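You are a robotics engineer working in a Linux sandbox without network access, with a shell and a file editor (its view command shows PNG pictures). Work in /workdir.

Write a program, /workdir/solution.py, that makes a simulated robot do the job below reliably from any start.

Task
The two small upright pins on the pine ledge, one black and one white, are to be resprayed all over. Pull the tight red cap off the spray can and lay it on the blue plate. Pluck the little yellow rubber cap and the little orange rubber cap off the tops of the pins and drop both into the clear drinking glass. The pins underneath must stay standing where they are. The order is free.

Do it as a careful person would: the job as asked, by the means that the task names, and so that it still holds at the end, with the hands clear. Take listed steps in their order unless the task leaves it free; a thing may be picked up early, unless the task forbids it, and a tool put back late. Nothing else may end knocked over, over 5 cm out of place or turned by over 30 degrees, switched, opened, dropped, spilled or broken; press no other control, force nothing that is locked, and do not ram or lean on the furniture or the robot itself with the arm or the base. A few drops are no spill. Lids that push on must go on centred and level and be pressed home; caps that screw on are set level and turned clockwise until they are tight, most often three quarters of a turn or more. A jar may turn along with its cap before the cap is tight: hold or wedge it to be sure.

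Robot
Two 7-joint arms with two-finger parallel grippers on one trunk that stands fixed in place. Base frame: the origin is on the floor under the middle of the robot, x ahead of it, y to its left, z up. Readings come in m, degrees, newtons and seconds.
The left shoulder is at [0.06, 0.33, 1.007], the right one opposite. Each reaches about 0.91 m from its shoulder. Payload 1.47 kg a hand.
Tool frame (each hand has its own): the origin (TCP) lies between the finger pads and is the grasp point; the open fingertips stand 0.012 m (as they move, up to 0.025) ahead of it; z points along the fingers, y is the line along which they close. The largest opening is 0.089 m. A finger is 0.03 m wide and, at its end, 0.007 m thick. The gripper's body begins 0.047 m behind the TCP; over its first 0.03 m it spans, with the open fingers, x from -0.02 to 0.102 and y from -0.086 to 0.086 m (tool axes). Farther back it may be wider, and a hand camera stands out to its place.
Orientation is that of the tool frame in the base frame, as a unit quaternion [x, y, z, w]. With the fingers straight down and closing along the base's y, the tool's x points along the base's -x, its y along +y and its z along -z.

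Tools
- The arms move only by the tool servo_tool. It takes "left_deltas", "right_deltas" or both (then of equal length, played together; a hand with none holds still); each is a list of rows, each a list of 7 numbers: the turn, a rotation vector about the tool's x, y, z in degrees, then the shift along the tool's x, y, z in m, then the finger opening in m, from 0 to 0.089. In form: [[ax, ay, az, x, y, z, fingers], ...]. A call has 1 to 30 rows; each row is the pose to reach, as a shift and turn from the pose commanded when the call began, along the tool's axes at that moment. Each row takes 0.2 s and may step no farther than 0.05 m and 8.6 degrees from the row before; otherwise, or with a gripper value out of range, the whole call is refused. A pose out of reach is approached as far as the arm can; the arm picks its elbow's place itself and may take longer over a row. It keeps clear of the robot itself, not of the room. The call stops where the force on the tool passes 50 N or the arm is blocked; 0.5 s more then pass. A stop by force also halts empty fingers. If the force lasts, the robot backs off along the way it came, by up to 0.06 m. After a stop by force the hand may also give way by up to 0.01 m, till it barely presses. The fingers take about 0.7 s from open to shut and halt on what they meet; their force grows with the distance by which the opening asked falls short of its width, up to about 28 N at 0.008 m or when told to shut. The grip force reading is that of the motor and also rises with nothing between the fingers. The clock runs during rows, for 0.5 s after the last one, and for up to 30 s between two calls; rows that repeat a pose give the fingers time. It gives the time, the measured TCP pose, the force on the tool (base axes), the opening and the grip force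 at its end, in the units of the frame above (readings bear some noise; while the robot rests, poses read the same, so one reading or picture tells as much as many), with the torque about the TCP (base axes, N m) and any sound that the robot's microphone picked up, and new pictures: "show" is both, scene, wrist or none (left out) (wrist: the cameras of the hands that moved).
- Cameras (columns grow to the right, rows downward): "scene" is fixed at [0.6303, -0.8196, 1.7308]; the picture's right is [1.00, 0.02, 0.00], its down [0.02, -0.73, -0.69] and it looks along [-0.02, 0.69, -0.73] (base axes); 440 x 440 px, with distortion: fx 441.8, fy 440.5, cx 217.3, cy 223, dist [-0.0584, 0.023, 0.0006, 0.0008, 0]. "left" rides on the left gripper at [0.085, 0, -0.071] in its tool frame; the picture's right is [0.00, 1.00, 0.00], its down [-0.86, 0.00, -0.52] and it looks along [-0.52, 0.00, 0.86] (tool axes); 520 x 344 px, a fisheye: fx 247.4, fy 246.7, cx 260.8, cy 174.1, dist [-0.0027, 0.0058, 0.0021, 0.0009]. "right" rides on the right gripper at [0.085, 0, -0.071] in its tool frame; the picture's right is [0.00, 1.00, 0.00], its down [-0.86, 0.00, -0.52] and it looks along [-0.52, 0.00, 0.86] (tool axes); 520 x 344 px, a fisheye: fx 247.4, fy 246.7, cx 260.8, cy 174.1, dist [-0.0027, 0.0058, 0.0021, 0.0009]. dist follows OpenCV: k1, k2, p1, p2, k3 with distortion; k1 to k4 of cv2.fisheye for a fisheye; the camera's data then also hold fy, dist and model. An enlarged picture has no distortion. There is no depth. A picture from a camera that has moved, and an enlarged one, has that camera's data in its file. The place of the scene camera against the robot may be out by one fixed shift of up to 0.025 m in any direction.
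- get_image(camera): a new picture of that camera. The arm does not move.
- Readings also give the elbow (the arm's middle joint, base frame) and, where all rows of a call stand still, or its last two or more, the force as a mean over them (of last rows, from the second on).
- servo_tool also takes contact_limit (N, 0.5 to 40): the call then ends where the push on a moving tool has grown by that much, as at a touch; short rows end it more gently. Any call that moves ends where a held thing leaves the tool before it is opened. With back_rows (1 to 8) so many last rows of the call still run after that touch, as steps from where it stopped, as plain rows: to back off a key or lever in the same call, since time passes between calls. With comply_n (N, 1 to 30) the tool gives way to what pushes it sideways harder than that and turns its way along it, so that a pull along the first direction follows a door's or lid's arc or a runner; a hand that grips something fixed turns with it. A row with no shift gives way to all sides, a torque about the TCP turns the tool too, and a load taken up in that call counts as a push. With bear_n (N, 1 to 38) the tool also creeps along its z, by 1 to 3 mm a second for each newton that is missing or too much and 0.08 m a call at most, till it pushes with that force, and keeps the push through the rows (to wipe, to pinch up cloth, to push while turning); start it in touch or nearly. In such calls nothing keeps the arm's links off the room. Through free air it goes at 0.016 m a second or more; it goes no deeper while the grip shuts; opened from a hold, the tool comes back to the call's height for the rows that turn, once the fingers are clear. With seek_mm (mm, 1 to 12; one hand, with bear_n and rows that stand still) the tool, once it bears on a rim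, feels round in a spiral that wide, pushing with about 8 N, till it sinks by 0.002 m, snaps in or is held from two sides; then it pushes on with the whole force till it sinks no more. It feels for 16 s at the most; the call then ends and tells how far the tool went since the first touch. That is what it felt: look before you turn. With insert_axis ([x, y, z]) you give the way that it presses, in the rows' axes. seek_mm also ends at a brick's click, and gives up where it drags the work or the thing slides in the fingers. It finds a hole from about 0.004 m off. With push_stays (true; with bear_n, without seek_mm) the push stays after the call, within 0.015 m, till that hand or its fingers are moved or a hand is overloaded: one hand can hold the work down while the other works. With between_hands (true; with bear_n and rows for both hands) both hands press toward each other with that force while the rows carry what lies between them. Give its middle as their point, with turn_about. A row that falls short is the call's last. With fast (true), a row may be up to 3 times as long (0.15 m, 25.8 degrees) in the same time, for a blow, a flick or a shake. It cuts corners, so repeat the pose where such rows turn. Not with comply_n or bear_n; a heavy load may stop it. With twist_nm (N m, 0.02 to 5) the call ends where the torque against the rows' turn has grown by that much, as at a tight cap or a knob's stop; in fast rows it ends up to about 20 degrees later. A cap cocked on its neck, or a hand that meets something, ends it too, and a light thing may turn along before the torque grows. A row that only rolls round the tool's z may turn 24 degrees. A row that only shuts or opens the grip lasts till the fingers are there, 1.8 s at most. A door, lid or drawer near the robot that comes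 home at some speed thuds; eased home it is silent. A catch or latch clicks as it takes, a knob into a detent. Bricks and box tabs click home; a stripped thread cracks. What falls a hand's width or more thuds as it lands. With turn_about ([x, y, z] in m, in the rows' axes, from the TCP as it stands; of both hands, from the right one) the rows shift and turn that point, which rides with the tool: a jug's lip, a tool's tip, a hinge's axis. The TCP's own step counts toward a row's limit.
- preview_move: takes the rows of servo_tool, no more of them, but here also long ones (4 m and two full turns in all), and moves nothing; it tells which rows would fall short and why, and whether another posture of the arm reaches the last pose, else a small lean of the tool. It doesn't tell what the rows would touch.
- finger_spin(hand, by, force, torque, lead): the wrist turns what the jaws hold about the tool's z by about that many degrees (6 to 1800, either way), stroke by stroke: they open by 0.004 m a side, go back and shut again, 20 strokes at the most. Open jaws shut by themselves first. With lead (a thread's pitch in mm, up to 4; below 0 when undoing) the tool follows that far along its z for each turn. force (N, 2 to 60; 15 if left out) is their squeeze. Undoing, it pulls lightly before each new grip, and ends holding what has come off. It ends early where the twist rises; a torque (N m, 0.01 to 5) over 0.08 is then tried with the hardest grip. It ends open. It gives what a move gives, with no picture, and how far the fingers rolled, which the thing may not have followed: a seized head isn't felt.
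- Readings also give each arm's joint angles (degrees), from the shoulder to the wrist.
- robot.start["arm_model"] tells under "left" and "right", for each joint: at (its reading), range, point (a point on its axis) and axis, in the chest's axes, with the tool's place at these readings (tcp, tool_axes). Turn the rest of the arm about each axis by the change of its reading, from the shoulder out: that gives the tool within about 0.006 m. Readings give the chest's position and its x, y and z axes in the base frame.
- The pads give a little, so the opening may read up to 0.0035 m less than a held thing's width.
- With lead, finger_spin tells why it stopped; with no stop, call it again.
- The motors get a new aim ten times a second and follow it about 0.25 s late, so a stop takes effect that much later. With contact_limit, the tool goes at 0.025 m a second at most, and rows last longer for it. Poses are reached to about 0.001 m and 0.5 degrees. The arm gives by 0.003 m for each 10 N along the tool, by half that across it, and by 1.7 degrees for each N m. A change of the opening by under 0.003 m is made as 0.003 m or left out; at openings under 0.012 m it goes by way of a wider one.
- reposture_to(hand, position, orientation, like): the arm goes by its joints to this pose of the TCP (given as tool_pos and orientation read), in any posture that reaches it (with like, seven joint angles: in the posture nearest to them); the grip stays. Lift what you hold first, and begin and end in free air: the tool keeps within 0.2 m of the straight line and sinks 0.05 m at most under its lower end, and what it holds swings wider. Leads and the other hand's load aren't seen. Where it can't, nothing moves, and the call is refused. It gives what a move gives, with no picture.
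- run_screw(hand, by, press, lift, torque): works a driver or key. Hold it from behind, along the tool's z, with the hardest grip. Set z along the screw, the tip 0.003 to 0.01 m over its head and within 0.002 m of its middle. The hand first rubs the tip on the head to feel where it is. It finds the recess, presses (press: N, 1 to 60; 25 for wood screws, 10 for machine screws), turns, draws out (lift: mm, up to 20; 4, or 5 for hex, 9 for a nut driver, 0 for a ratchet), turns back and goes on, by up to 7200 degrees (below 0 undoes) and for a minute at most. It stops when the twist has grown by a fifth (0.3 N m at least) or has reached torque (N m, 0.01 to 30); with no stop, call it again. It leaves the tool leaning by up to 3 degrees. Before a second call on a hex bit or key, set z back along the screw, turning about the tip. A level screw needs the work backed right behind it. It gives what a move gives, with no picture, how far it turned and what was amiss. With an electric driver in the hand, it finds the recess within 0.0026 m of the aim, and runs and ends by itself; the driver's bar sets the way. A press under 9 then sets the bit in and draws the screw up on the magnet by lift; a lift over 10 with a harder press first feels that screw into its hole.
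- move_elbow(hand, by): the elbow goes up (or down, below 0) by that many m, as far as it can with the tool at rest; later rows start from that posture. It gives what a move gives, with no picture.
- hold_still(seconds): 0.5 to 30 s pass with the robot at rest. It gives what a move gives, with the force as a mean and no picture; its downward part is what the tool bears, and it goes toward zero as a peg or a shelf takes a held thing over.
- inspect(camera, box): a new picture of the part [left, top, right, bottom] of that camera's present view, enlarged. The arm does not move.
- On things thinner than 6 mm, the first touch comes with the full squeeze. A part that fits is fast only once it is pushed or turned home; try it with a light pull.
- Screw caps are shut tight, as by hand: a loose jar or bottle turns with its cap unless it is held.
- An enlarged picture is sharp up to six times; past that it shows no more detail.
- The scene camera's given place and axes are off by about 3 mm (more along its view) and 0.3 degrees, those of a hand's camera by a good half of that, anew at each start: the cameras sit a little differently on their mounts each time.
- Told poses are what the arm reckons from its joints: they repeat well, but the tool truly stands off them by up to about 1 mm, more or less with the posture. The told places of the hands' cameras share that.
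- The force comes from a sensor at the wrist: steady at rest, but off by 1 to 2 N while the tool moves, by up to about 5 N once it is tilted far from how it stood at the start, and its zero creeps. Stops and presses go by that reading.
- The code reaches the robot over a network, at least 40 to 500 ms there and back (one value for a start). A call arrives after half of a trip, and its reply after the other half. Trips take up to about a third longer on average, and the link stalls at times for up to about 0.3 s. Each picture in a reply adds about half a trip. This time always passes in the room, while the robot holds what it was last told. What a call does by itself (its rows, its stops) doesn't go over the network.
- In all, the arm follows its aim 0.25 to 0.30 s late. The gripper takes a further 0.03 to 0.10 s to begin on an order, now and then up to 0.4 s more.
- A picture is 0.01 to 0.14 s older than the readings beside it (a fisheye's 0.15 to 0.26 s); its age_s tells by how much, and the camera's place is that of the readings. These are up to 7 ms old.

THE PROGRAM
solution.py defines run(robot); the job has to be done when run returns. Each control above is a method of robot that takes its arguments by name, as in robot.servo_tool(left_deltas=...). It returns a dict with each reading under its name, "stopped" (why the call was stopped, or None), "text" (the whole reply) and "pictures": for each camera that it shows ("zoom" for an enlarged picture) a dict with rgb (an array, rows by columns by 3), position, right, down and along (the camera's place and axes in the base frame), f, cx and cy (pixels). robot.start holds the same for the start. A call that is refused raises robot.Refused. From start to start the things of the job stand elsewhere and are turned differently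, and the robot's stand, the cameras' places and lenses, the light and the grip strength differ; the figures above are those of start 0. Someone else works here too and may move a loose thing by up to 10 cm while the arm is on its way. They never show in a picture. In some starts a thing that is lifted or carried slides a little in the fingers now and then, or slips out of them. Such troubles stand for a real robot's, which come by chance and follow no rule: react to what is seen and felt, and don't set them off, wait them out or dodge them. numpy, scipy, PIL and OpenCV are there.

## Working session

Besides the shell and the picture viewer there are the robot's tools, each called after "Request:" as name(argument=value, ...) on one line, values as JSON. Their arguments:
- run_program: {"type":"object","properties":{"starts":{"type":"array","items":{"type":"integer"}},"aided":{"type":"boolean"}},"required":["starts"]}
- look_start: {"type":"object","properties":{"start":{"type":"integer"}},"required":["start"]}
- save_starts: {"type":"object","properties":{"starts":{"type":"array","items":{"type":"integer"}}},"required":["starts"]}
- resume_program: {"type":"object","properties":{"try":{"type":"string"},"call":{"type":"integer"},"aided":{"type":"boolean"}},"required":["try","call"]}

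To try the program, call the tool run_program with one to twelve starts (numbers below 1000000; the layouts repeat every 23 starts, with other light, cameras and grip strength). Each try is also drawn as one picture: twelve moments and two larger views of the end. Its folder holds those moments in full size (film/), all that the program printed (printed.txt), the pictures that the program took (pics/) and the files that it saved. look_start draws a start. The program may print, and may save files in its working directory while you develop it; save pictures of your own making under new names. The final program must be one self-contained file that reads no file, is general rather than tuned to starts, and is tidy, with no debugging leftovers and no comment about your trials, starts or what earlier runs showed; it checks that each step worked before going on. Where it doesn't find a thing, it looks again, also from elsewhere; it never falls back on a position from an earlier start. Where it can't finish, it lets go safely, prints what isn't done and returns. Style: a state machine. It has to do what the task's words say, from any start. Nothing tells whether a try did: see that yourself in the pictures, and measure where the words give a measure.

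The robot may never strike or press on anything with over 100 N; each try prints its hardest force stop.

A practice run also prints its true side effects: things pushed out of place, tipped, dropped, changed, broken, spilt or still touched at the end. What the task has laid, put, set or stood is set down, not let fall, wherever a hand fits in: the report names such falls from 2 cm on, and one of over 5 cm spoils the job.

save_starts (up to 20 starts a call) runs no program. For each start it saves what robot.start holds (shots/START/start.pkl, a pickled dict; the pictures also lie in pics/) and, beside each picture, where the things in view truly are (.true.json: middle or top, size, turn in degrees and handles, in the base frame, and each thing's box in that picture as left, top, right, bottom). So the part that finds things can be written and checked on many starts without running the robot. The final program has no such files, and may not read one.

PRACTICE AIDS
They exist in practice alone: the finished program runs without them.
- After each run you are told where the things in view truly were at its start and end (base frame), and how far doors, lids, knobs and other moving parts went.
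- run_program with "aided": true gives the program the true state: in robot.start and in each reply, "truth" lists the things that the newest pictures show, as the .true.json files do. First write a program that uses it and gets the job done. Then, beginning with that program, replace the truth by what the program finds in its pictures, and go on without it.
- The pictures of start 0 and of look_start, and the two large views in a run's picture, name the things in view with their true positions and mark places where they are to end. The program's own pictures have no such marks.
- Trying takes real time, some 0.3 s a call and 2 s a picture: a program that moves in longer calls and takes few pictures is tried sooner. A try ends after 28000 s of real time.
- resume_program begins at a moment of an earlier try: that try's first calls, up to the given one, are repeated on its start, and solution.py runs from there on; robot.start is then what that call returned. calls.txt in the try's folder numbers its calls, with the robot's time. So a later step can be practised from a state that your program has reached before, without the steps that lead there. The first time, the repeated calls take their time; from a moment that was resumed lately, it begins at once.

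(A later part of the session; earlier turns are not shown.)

```bash
cd /workdir; cat dev/p3_job.py
```

```text
# ----------------------------------------------------------------- hands

# Joint angles, alike for both arms, with the elbow outward: the hand hanging down, and at rest.
HANGING_JOINTS = [-38, 19, 70, 51, -21, 121, 10]
RESTING_JOINTS = [-100, 60, 147, 133, -68, 65, 48]


def rows_to(poses, position, axes):
    """The turns and shifts that lead to the poses from a tool at that position with those axes."""
    turns = Rotation.from_matrix(axes.T @ axes_of(poses)).as_rotvec(degrees=True)
    return np.c_[turns, (poses[:, :3] - position) @ axes]


class Hand:
    """One arm with its gripper."""

    def __init__(self, robot, name, readings):
        self.robot, self.name, self.readings = robot, name, readings
        self.opening = OPEN          # as asked
        self.holds = None            # the name of the held thing
        self.width = 0.0             # the gap that it gave when it was gripped
        self.load = []               # its solids, in the tool frame
        self.way_out = None          # where to back off to from a grasp

    def reading(self, what):
        return np.array(self.readings[f"{self.name}_{what}"], float)

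    @property
    def gap(self):
        return float(self.reading("finger_gap"))

    @property
    def axes(self):
        return Rotation.from_quat(self.reading("orientation")).as_matrix()

    @property
    def pose(self):
        _, y, z = self.axes.T
        heading = np.arctan2(y[0], -y[1])
        pitch = np.arctan2(-z[2], z[0] * np.cos(heading) + z[1] * np.sin(heading))
        return np.array([*self.reading("tool_pos"), np.degrees(heading), np.degrees(pitch)])

    def solids(self):
        return [part.in_room(self.pose) for part in hand_solids(self.gap) + self.load]

    def send(self, rows, **options):
        rows = [[*map(float, row), self.opening] for row in rows]
        reply = self.robot.servo_tool(**{f"{self.name}_deltas": rows}, **options)
        self.readings.update(reply)
        if self.holds and self.gap < max(self.width - 0.008, self.opening + 0.0015):
            lost, self.holds, self.load = self.holds, None, []
            raise Slip(lost)
        return reply["stopped"]

    def follow(self, path, step, **options):
        """Go through the poses, pausing at each; tells why it stopped early, if it did."""
        poses = np.vstack([np.vstack([along([a, b], step, 6.0)[1:], b]) for a, b in zip(path[:-1], path[1:])])
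        position, axes = self.reading("tool_pos"), self.axes
        for first in range(0, len(poses), 29):
            part = poses[first:first + 29]
            stopped = self.send(rows_to(part, position, axes), **options)
            if stopped:
                return stopped
            position, axes = part[-1, :3], axes_of(part[-1])
        return None

    def go(self, path, step=0.025, **options):
        """Go through the poses and make sure of arriving."""
        goal = path[-1]
        stopped = self.follow(path, step, **options)
        if not stopped and 0.002 < np.linalg.norm(self.pose[:3] - goal[:3]) < 0.010:
            stopped = self.follow([self.pose, goal], step, **options)
        if stopped or np.linalg.norm(self.pose[:3] - goal[:3]) > 0.004:
            raise Setback(f"the {self.name} hand did not arrive ({stopped or 'it fell short'})")

    def reaches(self, path):
        poses = along(path, 0.03, 10.0)
        poses = poses[np.linspace(1, len(poses) - 1, min(len(poses) - 1, 30)).round().astype(int)]
        rows = [[*row, self.opening] for row in rows_to(poses, self.reading("tool_pos"), self.axes).tolist()]
        return "short" not in self.robot.preview_move(**{f"{self.name}_deltas": rows})["text"]

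    def reposture(self, pose, like):
        orientation = Rotation.from_matrix(axes_of(pose)).as_quat().tolist()
        self.readings.update(self.robot.reposture_to(
            hand=self.name, position=pose[:3].tolist(), orientation=orientation, like=like))

    def turn_elbow_out(self):
        """From the start's pose, with the hand hanging down, to the posture that reaches farthest."""
        side = SIDE[self.name]
        start, hanging = self.pose, np.array([0.45, 0.27 * side, 1.27, -10 * side, 90])
        roll = self.reading("joint angles")[6] * np.sign(self.robot.start["arm_model"][self.name]["axis"][6][2])
        start[3] += 360 * round((roll - start[3]) / 360)
        self.follow([start, hanging], 0.04)
        self.reposture(hanging + [0.05, 0, 0, 0, 0], HANGING_JOINTS)
        self.lower_elbow(1.24)

    @property
    def elbow_out(self):
        first, second, third = self.reading("joint angles")[:3]
        return first < 0 < second and third > 0

    def lower_elbow(self, height):
        by = height - self.reading("elbow")[2]
        if self.elbow_out and by < -0.02:
            self.readings.update(self.robot.move_elbow(hand=self.name, by=float(by)))

    def settle(self):
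        """At rest, take up the usual posture again."""
        if not self.elbow_out or self.reading("joint angles")[5] < 0:
            with contextlib.suppress(self.robot.Refused):
                self.reposture(self.pose, RESTING_JOINTS)
        self.lower_elbow(1.17)

    def go_to(self, pose, step=0.012, **options):
        self.go([self.pose, pose], step, **options)

    def rise_by(self, height, step):
        """Move up from the commanded pose, which under a load is not the measured one."""
        shifts = np.linspace(0, height, int(np.ceil(abs(height) / step)) + 1)[1:]
        return self.send([[0, 0, 0, *(shift * self.axes[2])] for shift in [*shifts, height]])

    def set_fingers(self, opening):
        if opening != self.opening:
            self.opening = opening
            self.send([np.zeros(6)] * 2)

    def grip(self, thing, solids, opening, gaps):
        """Shut on a thing, which must show by a gap between the two given ones."""
        self.set_fingers(opening)
        if not gaps[0] < self.gap < gaps[1]:
            gap = self.gap
            self.set_fingers(OPEN if gaps[1] > CAP_OPEN else CAP_OPEN)
            raise Setback(f"the fingers shut to {gap * 1000:.0f} mm instead of on the {thing}")
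        self.holds, self.width = thing, self.gap
        self.load = [solid.in_tool(self.pose) for solid in solids]

    def release(self):
        opening = OPEN if self.width > CAP_OPEN else CAP_OPEN
        self.holds, self.load = None, []
        self.set_fingers(opening)

    def set_down(self, depth):
        """Lower the held thing until it stands, at most by depth, and let go of it."""
        start = self.pose
        if not self.follow([start, start - depth * UP], 0.003, contact_limit=3):
            raise Setback(f"the {self.holds} met nothing to stand on")
        self.way_out = backed(self.pose + 0.002 * UP, STAND_OFF)
        self.release()

    def back_off(self):
        if self.way_out is not None and not self.holds:
            way_out, self.way_out = self.way_out, None
            self.go_to(way_out)


# --------------------------------------------------------------- the job

MOST_TRIES = 7                   # at each part of the job
MOST_SETBACKS = 18               # in all

# Poses to look from, their x counted from the ledge's front. The first is where the hand rests.
LOOKOUTS = {"right": [[-0.14, -0.22, 1.23, 8, 34], [-0.04, -0.02, 1.23, 12, 44], [-0.06, -0.42, 1.21, 25, 38]],
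            "left": [[-0.14, 0.24, 1.23, -22, 34], [-0.04, 0.36, 1.23, -20, 42], [-0.04, 0.10, 1.23, -25, 44]]}
FIRST_FRONTS = (0.60, 0.52, 0.68)    # fronts to look from until the ledge's own is seen


class Job:
    """The state machine. Each state is a method that returns the next state, or raises a Setback."""

    def __init__(self, robot):
        self.robot = robot
        readings = dict(robot.start)
        self.hands = {name: Hand(robot, name, readings) for name in ("right", "left")}
        self.room = Room()
        self.task = "ledge"              # the part of the job in hand
        self.hand = None                 # the hand that does it
        self.tries = collections.Counter()
        self.unseen = []                 # what the last survey did not find
        self.can_home = None             # where the can stood before it was carried off
        self.can_turn = 0.0              # how far it has been turned since
        self.can_target = None

    def run(self):
        state, setbacks = self.wake, 0
        while state and setbacks < MOST_SETBACKS:
            try:
                state = state()
            except (Setback, self.robot.Refused) as setback:
                print(f"{self.task}: {setback}")
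                state, setbacks = self.recover, setbacks + 1
        self.finish()

    # ---- helpers

    def may_try(self, task):
        return self.tries[task] < MOST_TRIES

    def begin(self, task):
        self.task = task
        self.tries[task] += 1

    def held(self):
        return {hand.holds for hand in self.hands.values()}

    def lookout(self, hand, number=0):
        return np.array(LOOKOUTS[hand.name][number], float) + [self.room.front, 0, 0, 0, 0]

    def obstacles(self, hand, *without):
        other = self.hands["left" if hand.name == "right" else "right"]
        return self.room.solids(*without) + other.solids()

    def travel(self, hand, goal):
        hand.back_off()
        if np.abs((hand.pose - goal) / [1, 1, 1, 500, 500]).max() > 0.004:
            path = [hand.pose, goal]
            if self.room.back is not None:
                path = route(hand.name, *path, hand.gap, self.obstacles(hand, hand.holds), hand.load, self.room.hazard)
                if not hand.reaches(path):
                    raise Setback(f"the {hand.name} arm would fall short")
            hand.go(path, 0.015 if hand.holds else 0.025)

    def look_at(self, hand, thing):
        """Find a thing afresh from where the hand is, and the large things round it; tells how far off it was."""
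        place, look = self.room.place_of(thing), Look(Sight(self.robot, hand.name), self.room)
        for other in ("can", "plate", "glass"):
            if other != thing and other not in self.held() and self.room.place_of(other) is not None:
                look.glance_at(other)
        if not look.finds(thing):
            raise Setback(f"the {thing} is not to be seen")
        return np.array([*(self.room.place_of(thing) - place), 0, 0, 0])

    def close_in(self, hand, thing, opening, plan, spared):
        """Bring the open fingers to the planned grasp, looking on the way in case something is moved."""
        for _ in range(3):
            planned = grasp = plan()
            hand.back_off()
            hand.set_fingers(opening)
            self.travel(hand, backed(grasp, STAND_OFF))
            hand.way_out = hand.pose
            for distance in (0.4 * STAND_OFF, 0):
                grasp = grasp + self.look_at(hand, thing)
                free = clearance(approach(grasp), hand_solids(opening), self.obstacles(hand, *spared)).min()
                if np.linalg.norm(grasp - planned) > 0.015 or free < 0.001 or spare_reach(hand.name, grasp) < 0.004:
                    break
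                hand.go_to(backed(grasp, distance), contact_limit=6)
            else:
                return
        raise Setback(f"the {thing} does not stay in one place")

    def bring_over(self, hand, thing, plan, stand_off):
        """Carry the load to the pose planned over a thing, seeing from stand_off that the thing is still there."""
        for _ in range(4):
            goal = plan()
            self.travel(hand, backed(goal, stand_off))
            shift = self.look_at(hand, thing)
            if np.linalg.norm(shift) < 0.006:
                if stand_off:
                    hand.go_to(goal + shift)
                return
        raise Setback(f"the {thing} does not stay in one place")

    def cap_grasp(self, hand, colour):
        cap = colour + " cap"
        spared = (cap, colour + " pin") if self.room.on_pin(colour) else (cap,)
        return plan_cap_grasp(hand.name, self.room.caps[colour], self.room.solids(*spared), self.room.on_pin(colour))

    def hand_for_cap(self, colour):
        """A hand that reaches both the cap and the glass."""
        for hand in self.hands.values():
            with contextlib.suppress(Setback):
                self.cap_grasp(hand, colour)
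                plan_drop(hand.name, self.room.glass, CAP_HELD_AT, self.room.solids(colour + " cap"))
                return hand
        return None

    def can_move(self, hand, target):
        top = LID_TOP if self.room.capped else CAN_TOP
        return plan_can_move(hand.name, self.room.can, target, -self.can_turn, self.room.solids("can"), top)

    def plan_carry(self, targets):
        """Take the first of the targets to which a hand can carry the can."""
        for target in targets:
            for hand in reversed(self.hands.values()):
                with contextlib.suppress(Setback):
                    pick, put = self.can_move(hand, target)
                    load = [solid.in_tool(pick) for solid in can_solids(self.room.can, self.room.capped)]
                    route(hand.name, pick + CAN_LIFT * UP, put + CAN_LIFT * UP, 2 * CAN_RADIUS,
                          self.room.solids("can"), load, self.room.hazard)
                    self.hand, self.can_target = hand, target
                    return self.carry_can
        raise Setback("no way to move the can")

    def work_spots(self, colours):
        """Places at which the can may be uncapped and leaves room to deal with these caps."""
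        room, here = self.room, self.room.can
        for spot in room.work_spots()[:24]:
            room.can = spot
            fit = all(self.hand_for_cap(colour) for colour in colours)
            room.can = here
            if fit and (not room.capped or plan_uncapping(spot, room.solids("can"), 0.009)):
                yield spot

    def can_astray(self):
        return 0.0 if self.can_home is None else np.linalg.norm(self.room.can - self.can_home)

    def grip_can(self, hand, plan):
        self.close_in(hand, "can", OPEN, plan, ("can",))
        hand.grip("can", can_solids(self.room.can, self.room.capped), 0.05, (0.060, 0.070))

    def let_go(self, hand):
        """Set down what the hand holds: the can where it is, anything else at the nearest free place."""
        if hand.holds != "can":
            spots = self.room.work_spots()
            for spot in spots[np.argsort(np.linalg.norm(spots - hand.pose[:2], axis=1))[:60:3]]:
                with contextlib.suppress(Setback):
                    self.travel(hand, plan_lay(hand.name, spot, hand.load[0], hand.pose[4], self.obstacles(hand)))
                    break
        if hand.holds:
            hand.set_down(hand.pose[2] - LEDGE)

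    # ---- states

    def wake(self):
        """Turn both hands from hanging down to looking ahead, cameras on top."""
        for hand in self.hands.values():
            hand.turn_elbow_out()
            hand.go_to(np.array(LOOKOUTS[hand.name][0], float) + [FIRST_FRONTS[0], 0, 0, 0, 0], 0.04)
        return self.measure_ledge

    def measure_ledge(self):
        self.begin("ledge")
        room = self.room
        for front in FIRST_FRONTS:
            room.front = front
            for hand in self.hands.values():
                self.travel(hand, self.lookout(hand))
            views = [Sight(self.robot, name) for name in self.hands]
            edges = find_ledge(views)
            if edges:
                room.front, room.back, room.end = edges
                room.tubs = find_tubs(views, room.front, room.back)
                return self.survey
        raise Setback("the ledge is not to be seen")

    def survey(self):
        """Look for everything from the free hands' resting places, and from elsewhere for what is missing."""
        self.task = "survey"
        room = self.room
        things = ["can", "plate", "glass"] + ["lid"] * (not room.capped)
        things += [colour + " cap" for colour in COLOURS if colour not in room.in_glass]
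        self.unseen = [thing for thing in things if thing not in self.held()]
        free = [hand for hand in self.hands.values() if not hand.holds]
        for hand in free:
            self.travel(hand, self.lookout(hand))
            hand.settle()
        for number, hand in itertools.product(range(len(LOOKOUTS["right"])), free):
            if self.unseen:
                self.travel(hand, self.lookout(hand, number))
                look = Look(Sight(self.robot, hand.name), room)
                self.unseen = [thing for thing in self.unseen if not look.finds(thing)]
                self.travel(hand, self.lookout(hand))
        return self.survey if room.forget(self.unseen) else self.choose

    def choose(self):
        """Go on with what is held; else the rubber caps, then the red cap, then the can's return."""
        room = self.room
        for self.hand in self.hands.values():
            if self.hand.holds:
                self.begin(self.hand.holds)
                return self.lay_lid if self.hand.holds == "lid" else self.drop_cap
        caps = [colour for colour in COLOURS
                if colour in room.caps and room.glass is not None and self.may_try(colour + " cap")]
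        for colour in caps:
            self.hand = self.hand_for_cap(colour)
            if self.hand:
                self.begin(colour + " cap")
                return self.pluck_cap
        if caps and room.can is not None and self.may_try("making room"):
            self.begin("making room")
            return self.plan_carry(self.work_spots(caps))
        if room.plate is not None and self.may_try("lid"):
            if room.capped and room.can is not None:
                self.begin("lid")
                if plan_uncapping(room.can, room.solids("can")):
                    return self.hold_can
                return self.plan_carry(self.work_spots([]))
            if room.lid is not None and not room.lid_on_plate():
                self.begin("lid")
                return self.pick_up_lid
        if self.can_astray() > 0.015 and self.may_try("can"):
            self.begin("can")
            return self.plan_carry(room.spots_near(self.can_home))
        return None

    def pluck_cap(self):
        room, hand, cap = self.room, self.hand, self.task
        colour = cap.split()[0]
        self.close_in(hand, cap, CAP_OPEN, lambda: self.cap_grasp(hand, colour), (cap, colour + " pin"))
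        hand.grip(cap, [Solid(room.caps[colour], [0, 0, 0], pad=0.015)], 0.013, (0.015, 0.030))
        del room.caps[colour]
        hand.way_out = None
        hand.go_to(hand.pose + 0.03 * UP, 0.005)
        return self.drop_cap

    def drop_cap(self):
        room, hand = self.room, self.hand
        self.bring_over(hand, "glass", lambda: plan_drop(hand.name, room.glass, hand.load[0].centre, room.solids()),
                        DROP_STAND_OFF)
        hand.way_out = backed(hand.pose, DROP_STAND_OFF)
        hand.release()
        return self.survey

    def carry_can(self):
        room, hand = self.room, self.hand
        self.grip_can(hand, lambda: self.can_move(hand, self.can_target)[0])
        if self.can_home is None:
            self.can_home = room.can
        pick = hand.pose
        put = plan_can_put(hand.name, pick, room.can, self.can_target, -self.can_turn, room.solids("can"))
        try:
            hand.go_to(pick + CAN_LIFT * UP, 0.003)
            self.travel(hand, put + CAN_LIFT * UP)
        finally:
            self.can_turn += hand.pose[3] - pick[3]
            room.can = point_at(hand.pose, axes_of(pick).T @ [*(room.can - pick[:2]), 0])[:2]
            hand.way_out = backed(hand.pose, STAND_OFF)
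        hand.set_down(CAN_LIFT + 0.02)
        if self.task == "can":
            self.can_home = room.can
        return self.survey

    def hold_can(self):
        def plan():
            poses = plan_uncapping(self.room.can, self.room.solids("can"), LEAST_ROOM)
            if not poses:
                raise Setback("no way to get both hands to the can")
            return poses[0]

        self.grip_can(self.hands["left"], plan)
        return self.pull_lid

    def pull_lid(self):
        room, left, right = self.room, self.hands["left"], self.hands["right"]
        self.close_in(right, "lid", OPEN, lambda: plan_pull(room.can, room.solids("can"), left.pose), ("can",))
        right.grip("lid", [post(room.can, CAN_RADIUS, CAN_SHOULDER, LID_TOP)], 0.05, (0.058, 0.070))
        start, slack = right.pose, right.reading("contact_force")
        room.capped = False
        stopped = right.rise_by(LID_LIFT, 0.003)
        for _ in range(6):
            if stopped or np.linalg.norm(right.reading("contact_force") - slack) < 3:
                break
            stopped = right.rise_by(0.01, 0.003)
        if right.pose[2] - start[2] < LID_LIFT - 0.005 or np.linalg.norm(right.reading("contact_force") - slack) > 3:
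            right.follow([right.pose, start], 0.004, contact_limit=30)
            right.release()
            raise Setback("the red cap does not come off")
        right.way_out, self.hand = None, right
        return self.lay_lid

    def lay_lid(self):
        room, hand = self.room, self.hand
        self.bring_over(hand, "plate", lambda: plan_lay(hand.name, room.plate, hand.load[0], hand.pose[4],
                                                        self.obstacles(hand, "plate")), 0)
        lid = hand.load[0]
        hand.set_down(LID_HOVER + 0.015)
        room.lid = lid.in_room(hand.pose)
        return self.recover

    def pick_up_lid(self):
        room = self.room
        hand = self.hand = self.hands["right"]
        self.close_in(hand, "lid", OPEN, lambda: plan_lid_grasp(hand.name, room.lid, room.solids("lid")), ("lid",))
        hand.grip("lid", [room.lid], 0.04, (0.044, 0.070))
        room.lid, hand.way_out = None, None
        hand.go_to(hand.pose + LID_HOVER * UP, 0.005)
        return self.lay_lid

    def recover(self):
        """Back the empty hands off, let go of the can and of what cannot be delivered, and look afresh."""
        if self.room.back is None:
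            return self.measure_ledge if self.may_try("ledge") else None
        for hand in self.hands.values():
            hand.back_off()
        for hand in self.hands.values():
            if hand.holds == "can" or hand.holds and not self.may_try(hand.holds):
                self.let_go(hand)
        return self.survey

    def finish(self):
        """Leave the hands empty and clear, and say what is not done."""
        room = self.room
        for hand in self.hands.values():
            with contextlib.suppress(Setback, self.robot.Refused):
                if hand.holds:
                    self.let_go(hand)
                if room.back is not None:
                    self.travel(hand, self.lookout(hand))
        undone = [f"the {colour} cap is not seen in the glass" for colour in COLOURS if colour not in room.in_glass]
        if not room.lid_on_plate():
            undone.append("the red cap is not seen on the plate")
        if "can" in self.unseen or self.can_astray() > 0.045:
            undone.append("the can is not seen standing in its place")
        print("Not done: " + "; ".join(undone) + "." if undone else "Done.")


def run(robot):
    Job(robot).run()
```

```bash
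cd /workdir; sed -n 262,296p dev/p1_plan.py | head -5; grep -n "def plan_cap_grasp" dev/p1_plan.py; sed -n 178,215p dev/p1_plan.py; cat dev/p2_see.py
```

```text
    usable = room >= LEAST_ROOM
    if usable.any():
        apart[usable] = rate("right", paths[usable], hand_solids(OPEN), other)
    return np.where(apart >= least, merit("right", pulls, room, 38) + np.minimum(apart - 0.022, 0), -np.inf)

208:def plan_cap_grasp(hand, middle, solids, on_pin):
    room = np.full(len(paths), -1.0)
    if reachable.any():
        flat = paths[reachable].reshape(-1, 5)
        room[reachable] = clearance(flat, parts, solids).reshape(-1, paths.shape[1]).min(1)
    return room


def approach(pose, stand_off=STAND_OFF):
    return np.linspace(backed(pose, stand_off), pose, 7)


def rise(pose, height):
    return np.linspace(pose, pose + height * UP, 4)


def merit(hand, poses, room, pitch, plenty=0.020):
    """Room counts most, then spare reach, then an easy turn of the wrist."""
    poses = np.array(poses)
    turn = np.abs(poses[:, 3] - [bearing(hand, pose) for pose in poses])
    value = (np.minimum(room, plenty) + 0.15 * np.minimum(spare_reach(hand, poses), 0.03)
             - 6e-5 * turn - 1.2e-4 * np.abs(poses[:, 4] - pitch))
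    return np.where(room >= LEAST_ROOM, value, -np.inf)


def best(choices, values, what):
    if not len(values) or not np.isfinite(np.max(values)):
        raise Setback(f"no way to {what}")
    return choices[int(np.argmax(values))]


def plan_cap_grasp(hand, middle, solids, on_pin):
    """A grasp of a rubber cap, on its pin or lying loose."""
    grasps = [pose_at(middle, CAP_HELD_AT, bearing(hand, middle) + turn, pitch)
              for turn in range(-50, 51, 10) for pitch in range(25, 71, 5)]
    if on_pin:
        grasps = [grasp - 0.003 * UP for grasp in grasps]
    else:
        lowest = [0.016 * np.sin(np.radians(g[4])) + 0.0155 * np.cos(np.radians(g[4])) for g in grasps]
# ---------------------------------------------------------------- seeing

def ramp(values, low, high):
    """0 at low, 1 at high, evenly between."""
    return np.clip((values - low) / (high - low), 0, 1).astype(np.float32)


def grid_of(*ticks):
    return np.stack(np.meshgrid(*ticks, indexing="ij"), -1)


class View:
    """A picture, its camera, and for each colour how surely each pixel shows it."""

    def __init__(self, picture):
        rgb = np.asarray(picture["rgb"])
        self.size = np.array(rgb.shape[1::-1])
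        self.position = np.array(picture["position"], float)
        self.axes = np.array([picture["right"], picture["down"], picture["along"]], float)
        self.focal = np.array([picture["f"], picture.get("fy", picture["f"])], float)
        self.centre = np.array([picture["cx"], picture["cy"]], float)
        self.bend = [*picture["dist"][::-1], 1] if picture.get("model") == "fisheye" else None

        soft = cv2.GaussianBlur(rgb.astype(np.float32) / 255, (0, 0), 0.7)
        red, green, blue = cv2.split(soft)
        hue, saturation, value = cv2.split(cv2.cvtColor(soft, cv2.COLOR_RGB2HSV))
        hue, chroma = (hue + 60) % 360 - 60, saturation * value
        wood = (hue > 30) & (hue < 60) & (saturation > 0.35)
        wood = wood & (chroma >= 0.6 * np.percentile(chroma[wood], 95)) if wood.any() else ~wood
        wood_hue, wood_saturation, wood_chroma = (np.median(part[wood]) for part in (hue, saturation, chroma))
        like_wood = ramp(np.abs(hue - wood_hue), 15, 9)
        vivid = ramp(chroma / wood_chroma, 0.12, 0.3)
        paleness = (1 - saturation) / (1 - wood_saturation)

        self.tones = np.log(soft + 0.05)
        self.light = np.log(0.5 * (red + green) + 0.04)
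        self.light -= np.median(self.light[wood])
        self.pine = like_wood * ramp(saturation / wood_saturation, 0.6, 0.9) * ramp(chroma / wood_chroma, 0.4, 0.65)
        self.colours = {
            "red": vivid * ramp(saturation, 0.3, 0.55) * ramp(hue / wood_hue, 0.6, 0.3),
            "orange": vivid * ramp(saturation, 0.4, 0.6) * ramp(hue / wood_hue, 0.82, 0.52) * ramp(hue, 3, 10),
            "yellow": vivid * like_wood * ramp(paleness, 0.9, 0.5),
            "yellow in glass": vivid * like_wood * ramp(paleness, 1.15, 0.8),
            "bare": 1 - self.pine,
            "blue": ramp((blue - red) / (value + 0.04), 0.1, 0.3) * ramp(blue - green, -0.01, 0.02)}

    def pixels(self, points):
        seen = (np.asarray(points, float) - self.position) @ self.axes.T
        aside = np.hypot(seen[..., 0], seen[..., 1]) + 1e-12
        angle = np.minimum(np.arctan2(aside, seen[..., 2]), 1.5)
        radius = np.tan(angle) if self.bend is None else angle * np.polyval(self.bend, angle ** 2)
        return self.centre + self.focal * seen[..., :2] * (radius / aside)[..., None]

    def sample(self, image, points):
        """The image's values where the points appear; not a number outside the picture."""
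        pixels = self.pixels(points).astype(np.float32)
        values = cv2.remap(image, pixels.reshape(len(pixels), -1, 2), None, cv2.INTER_LINEAR, borderValue=[np.nan] * 4)
        return values.reshape(pixels.shape[:-1] + image.shape[2:])

    def pixel_size(self, points):
        """What one pixel spans at these points, m."""
        return np.linalg.norm(np.asarray(points) - self.position, axis=-1) / self.focal[0]


class Sight(View):
    """A new picture of a hand's camera, of which parts can be had enlarged."""

    def __init__(self, robot, hand):
        self.robot, self.hand = robot, hand
        super().__init__(robot.get_image(camera=hand)["pictures"][hand])

    def close_up(self, point, radius):
        half = int(np.clip(radius / self.pixel_size(point), 40, self.size[1] // 2 - 1))
        column, row = np.clip(self.pixels(point), half, self.size - 1 - half).astype(int).tolist()
        box = [column - half, row - half, column + half, row + half]
        return View(self.robot.inspect(camera=self.hand, box=box)["pictures"]["zoom"])


def span(ticks, shares):
    """The stretch of ticks over which the shares are mostly high."""
    total = np.cumsum(shares - 0.4)
    last = np.argmax(total - np.minimum.accumulate(total))
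    return ticks[np.argmin(total[:last + 1])], ticks[last]


def pine_seen(views, points):
    return np.max([np.nan_to_num(view.sample(view.pine, points)) for view in views], 0)


def find_ledge(views):
    """The ledge's front, back and right end."""
    xs, ys = np.arange(0.35, 1.25, 0.004), np.arange(-0.90, 0.10, 0.004)
    seen = ndimage.binary_opening(pine_seen(views, grid_of(xs, ys, [LEDGE]))[..., 0] > 0.5, np.ones((3, 3)))
    patches, _ = ndimage.label(seen)
    pine = patches == np.bincount(patches.ravel(), patches.ravel() > 0).argmax()
    front, back = span(xs, np.minimum(2 * pine[:, (ys > -0.35) & (ys < 0.05)].mean(1), 1))
    if not 0.25 < back - front < 0.42:
        return None
    on_ledge = pine[(xs > front + 0.02) & (xs < back - 0.02)]
    return front, back, span(ys, np.minimum(3 * on_ledge.mean(0), 1))[0]


def find_tubs(views, front, back):
    """The row of tubs: where no camera sees any pine through the space that a tub would fill."""
    xs, ys = np.arange(front, back, 0.004), np.arange(-0.20, 0.60, 0.004)
    pine = pine_seen(views, grid_of(xs, ys, np.linspace(LEDGE + 0.002, TUB_TOP - 0.002, 9)))
    near, far = span(xs, 1 - 4 * pine[:, ys > 0.40].mean((1, 2)))
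    if not 0.08 < far - near < 0.2:
        return None
    clear = ndimage.binary_opening(pine[(xs > near + 0.012) & (xs < far - 0.012), :, -1].mean(0) > 0.15, np.ones(3))
    end = np.max(ys[clear & (ys < 0.45)], initial=ys[0])
    return near - 0.004, far + 0.004, end - 0.004


TURNS = np.radians(np.arange(5, 360, 10))


def rings(middles, radius, turns):
    """Points at these turns on a level circle about each of the middles."""
    return middles[:, None] + radius * np.stack([np.cos(turns), np.sin(turns), 0 * turns], -1)


class Shape:
    """A round thing of one colour: its radii at foot and head, its height, and its axis."""

    def __init__(self, colour, foot, head, height, axis=(0, 0, 1), sides=4):
        self.colour, self.axis = colour, np.array(axis, float)
        self.radii, self.half = (foot, head), height / 2
        self.sides = np.tile(np.linspace(-1, 1, 2 * sides + 1)[1::2], 2)

    def outline(self, eye, middles):
        """Points round the outline as seen from the eye, the way out at each, and their shares of its length."""
        height = (eye - middles) @ self.axis[:, None]
        facing = eye - middles - height * self.axis
        away = np.linalg.norm(facing, axis=1, keepdims=True) + 1e-9
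        graze = np.arccos(np.minimum(np.mean(self.radii) / away, 1))
        ends = np.sign(height) * np.where(np.cos(TURNS) > np.cos(graze), -1, 1)
        levels = np.hstack([ends, self.sides + 0 * graze])
        angles = np.hstack([TURNS + 0 * graze, graze * np.repeat([1, -1], len(self.sides) // 2)])[..., None]
        outward = np.cos(angles) * facing[:, None] + np.sin(angles) * np.cross(self.axis, facing)[:, None]
        outward /= away[..., None]
        points = (middles[:, None] + np.interp(levels, [-1, 1], self.radii)[..., None] * outward
                  + self.half * levels[..., None] * self.axis)
        side = 4 * self.half * np.sin(graze) * away / np.hypot(away, height) / max(len(self.sides), 1)
        lengths = np.hstack([0 * ends + np.mean(self.radii) * 2 * np.pi / len(TURNS), side + 0 * self.sides])
        outward[:, :len(TURNS)] += 0.4 * (ends * np.abs(np.cos(TURNS)))[..., None] * self.axis
        return points, outward, lengths / lengths.sum(1, keepdims=True)

    def step_across(self, view, image, middles, least):
        """The image's values just within the outline less those just outside, and their shares of its length."""
        points, outward, shares = self.outline(view.position, middles)
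        outward *= np.maximum(1.4 * view.pixel_size(middles), least)[:, None, None]
        return np.nan_to_num(view.sample(image, points - outward) - view.sample(image, points + outward)), shares

    def score(self, view, middles, step):
        """How well the picture fits the thing at each of the middles, which lie step apart; 1 at best."""
        contrast, shares = self.step_across(view, view.colours[self.colour], middles, max(step, 0.0012))
        return (shares * contrast).sum(1)


class CanShape(Shape):
    """The glossy can has no colour of its own. It shows by its edges and its two black bands."""

    def score(self, view, middles, step):
        contrast, shares = self.step_across(view, view.tones, middles, max(step, 0.002))
        edges = (shares * np.tanh(np.linalg.norm(contrast, axis=-1) / 0.4)).sum(1)
        facing = view.position - middles
        turns = np.arctan2(facing[:, 1:2], facing[:, :1]) + np.radians(np.linspace(-45, 45, 7))
        upper, lower, before = (
            view.sample(view.light, rings(middles * [1, 1, 0] + [0, 0, LEDGE + height], radius, turns))
            for radius, height in ((0.032, 0.1395), (0.032, 0.012), (0.040, 0)))
        upper_band = np.nan_to_num(ramp(upper, -0.2, -0.9)).mean(1)
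        lower_band = np.nan_to_num(ramp(before - lower, 0, 0.4)).mean(1)
        return edges * upper_band * (0.6 + 0.4 * lower_band)


class RimShape(Shape):
    """The glass shows by its rim, a thin dark ring."""

    def score(self, view, middles, step):
        margin = np.maximum(2.2 * view.pixel_size(middles), 0.0035)[:, None, None]
        within, on, outside = (view.sample(view.light, rings(middles, self.radii[0] + grow, TURNS))
                               for grow in (-margin, 0, margin))
        return np.tanh(np.nan_to_num(np.minimum(within, outside) - on) / 0.2).clip(-0.3).mean(1)


PLATE = Shape("blue", 0.098, 0.098, 0.001, sides=0)
CAN = CanShape(None, 0.032, 0.032, 0.141, sides=10)
RIM = RimShape(None, 0.039, 0.039, 0)
LID = Shape("red", 0.032, 0.031, 0.051)
LYING_LIDS = [Shape("red", 0.032, 0.032, 0.051, (np.cos(turn), np.sin(turn), 0))
              for turn in np.radians(range(0, 180, 15))]
CAPS = {colour: Shape(colour, 0.0118, 0.0088, 0.019, sides=2) for colour in COLOURS}
IN_GLASS = {"orange": "orange", "yellow": "yellow in glass"}
PIN_FOOT = Shape("bare", 0.011, 0.011, 0.004, sides=0)

MOVED_AT_MOST = 0.13             # how far from its last place a thing is sought
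Find = collections.namedtuple("Find", "score middle")


def about(middle, reach, step):
    """A level grid of points round a middle."""
    ticks = np.arange(-round(reach / step), round(reach / step) + 1) * step
    return middle + grid_of(ticks, ticks, [0]).reshape(-1, 3)


def search(view, shape, middles, step, count=1):
    """The best places for a shape, apart from one another, each refined on ever finer grids."""
    parts = np.array_split(middles, len(middles) // 4000 + 1)
    scores = np.concatenate([shape.score(view, part, step) for part in parts])
    finds = []
    for _ in range(count):
        middle, fine = middles[scores.argmax()], step
        scores[np.linalg.norm(middles - middle, axis=1) < 0.025] = -1
        while fine > 0.0004:
            fine /= 3
            near = about(middle, 4 * fine, fine)
            values = shape.score(view, near, fine)
            middle = near[values.argmax()]
        finds.append(Find(values.max(), middle))
    return sorted(finds, key=lambda find: -find.score)


class Look:
    """One look through a hand's camera, which brings the room up to date."""

    def __init__(self, sight, room):
        self.sight, self.room = sight, room

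    def finds(self, thing):
        """Seek a thing and note its place; tells whether it was found."""
        if thing.endswith("cap"):
            return self.finds_cap(thing.split()[0])
        if thing == "lid" and not self.room.capped:
            return self.finds_lid()
        thing = "can" if thing == "lid" else thing
        find = getattr(self, thing)()
        if find:
            setattr(self.room, thing, find.middle[:2])
        return find is not None

    def glance_at(self, thing):
        """Note the place of a bystander, if it shows plainly and is near or has been moved."""
        find = self.glass(enlarge=False) if thing == "glass" else getattr(self, thing)()
        if find and find.score > {"can": 0.6, "plate": 0.45, "glass": 0.4}[thing]:
            moved = np.linalg.norm(find.middle[:2] - getattr(self.room, thing)) > 0.02
            if moved or np.linalg.norm(find.middle - self.sight.position) < 0.35:
                setattr(self.room, thing, find.middle[:2])

    def seek(self, shape, height, step, near, count=1):
        """Search the ledge for a shape whose middle is at that height; only near a place, if one is given."""
        room = self.room
        middles = grid_of(np.arange(room.front, room.back, step), np.arange(room.end, 0.45, step), [height])
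        middles = middles.reshape(-1, 3)
        if near is not None:
            distances = np.linalg.norm(middles[:, :2] - near[:2], axis=1)
            middles = middles[distances <= distances.min() + MOVED_AT_MOST]
        return search(self.sight, shape, middles, step, count)

    def closer(self, shape, find, radius):
        """A view that shows a find in detail, and the find as it is there."""
        if self.sight.pixel_size(find.middle) < 0.001:
            return self.sight, find
        view = self.sight.close_up(find.middle, radius)
        return view, search(view, shape, about(find.middle, 0.012, 0.001), 0.001)[0]

    def plate(self):
        find = self.seek(PLATE, PLATE_TOP - 0.001, 0.012, self.room.plate)[0]
        return find if find.score > 0.3 else None

    def can(self):
        if self.room.capped:
            find = self.seek(LID, LID_TOP - LID_HEIGHT / 2, 0.006, self.room.can)[0]
            if find.score > 0.45:
                return find
        if self.room.can is None:
            return None
        find = self.seek(CAN, LEDGE + 0.0755, 0.005, self.room.can)[0]
        return find if find.score > 0.52 else None

    def glass(self, enlarge=True):
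        for find in self.seek(RIM, GLASS_TOP - 0.001, 0.003, self.room.glass, 3):
            if enlarge and find.score > 0.06:
                _, find = self.closer(RIM, find, 0.08)
            if find.score > 0.33:
                return find
        return None

    def finds_lid(self):
        """The lid may stand or lie, or have fallen back onto the can."""
        room = self.room
        near = None if room.lid is None else room.lid.centre
        find, shape = self.seek(LID, PLATE_WELL + LID_HEIGHT / 2, 0.006, near)[0], LID
        middle = find.middle
        if room.plate is None or np.linalg.norm(middle[:2] - room.plate) > PLATE_RADIUS:
            find = search(self.sight, LID, about(middle - [0, 0, PLATE_WELL - LEDGE], 0.02, 0.004), 0.004)[0]
        for lying in LYING_LIDS:
            middles = about(find.middle * [1, 1, 0] + [0, 0, middle[2] + 0.002], 0.03, 0.004)
            other = search(self.sight, lying, middles, 0.004)[0]
            if other.score > find.score + 0.05 * (shape is LID):
                find, shape = other, lying
        if room.can is not None:
            on_can = search(self.sight, LID, about([*room.can, LID_TOP - LID_HEIGHT / 2], 0.012, 0.004), 0.004)[0]
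            if on_can.score > max(find.score, 0.4):
                room.capped, room.lid = True, None
                return True
        if find.score < 0.4:
            return False
        axes = Rotation.align_vectors([shape.axis], [[0, 0, 1]])[0].as_matrix()
        room.lid = Solid(find.middle, [CAN_RADIUS, CAN_RADIUS, LID_HEIGHT / 2], axes, cylinder=True)
        return True

    def finds_cap(self, colour):
        """A rubber cap may be on its pin, lie loose, or be in the glass."""
        room, shape = self.room, CAPS[colour]
        for on_pin, height in ((True, PIN_TOP), (False, LEDGE)):
            for find in self.seek(shape, height + CAP_HEIGHT / 2, 0.003, room.caps.get(colour), 2):
                if find.score < 0.3 or self.through_glass(find.middle):
                    continue
                view, find = self.closer(shape, find, 0.04)
                if find.score > (0.45 if on_pin else 0.35) and (not on_pin or self.pin_under(view, colour, find)):
                    room.caps[colour] = find.middle
                    room.in_glass.discard(colour)
                    if on_pin:
                        room.pins[colour] = find.middle[:2]
                    return True
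        if colour in room.caps or colour not in room.pins or room.glass is None:
            return False
        floor = np.array([*room.glass, GLASS_FLOOR + CAP_HEIGHT / 2])
        line = np.linspace(self.sight.position, floor, 50)
        if min(solid.distance(line).min() for solid in room.solids("ledge", "glass", "plate")) < 0.005:
            return False
        view = self.sight.close_up(floor, 0.06)
        patches = rings(about(floor, 0.018, 0.003), 0.006, TURNS)
        if np.nan_to_num(view.sample(view.colours[IN_GLASS[colour]], patches)).mean(1).max() > 0.75:
            room.in_glass.add(colour)
        return colour in room.in_glass

    def through_glass(self, middle):
        """Whether what appears at that place might as well be at the bottom of the glass."""
        if self.room.glass is None:
            return False
        ray = middle - self.sight.position
        floor = self.sight.position + ray * (GLASS_FLOOR + CAP_HEIGHT / 2 - self.sight.position[2]) / ray[2]
        return np.linalg.norm(floor[:2] - self.room.glass) < GLASS_RADIUS - 0.002

    def pin_under(self, view, colour, find):
        if np.linalg.norm(find.middle[:2] - self.room.pins.get(colour, np.inf)) < 0.008:
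            return True
        foot = find.middle * [1, 1, 0] + [0, 0, LEDGE + 0.002]
        return search(view, PIN_FOOT, about(foot, 0.002, 0.001), 0.001)[0].score > 0.3
```

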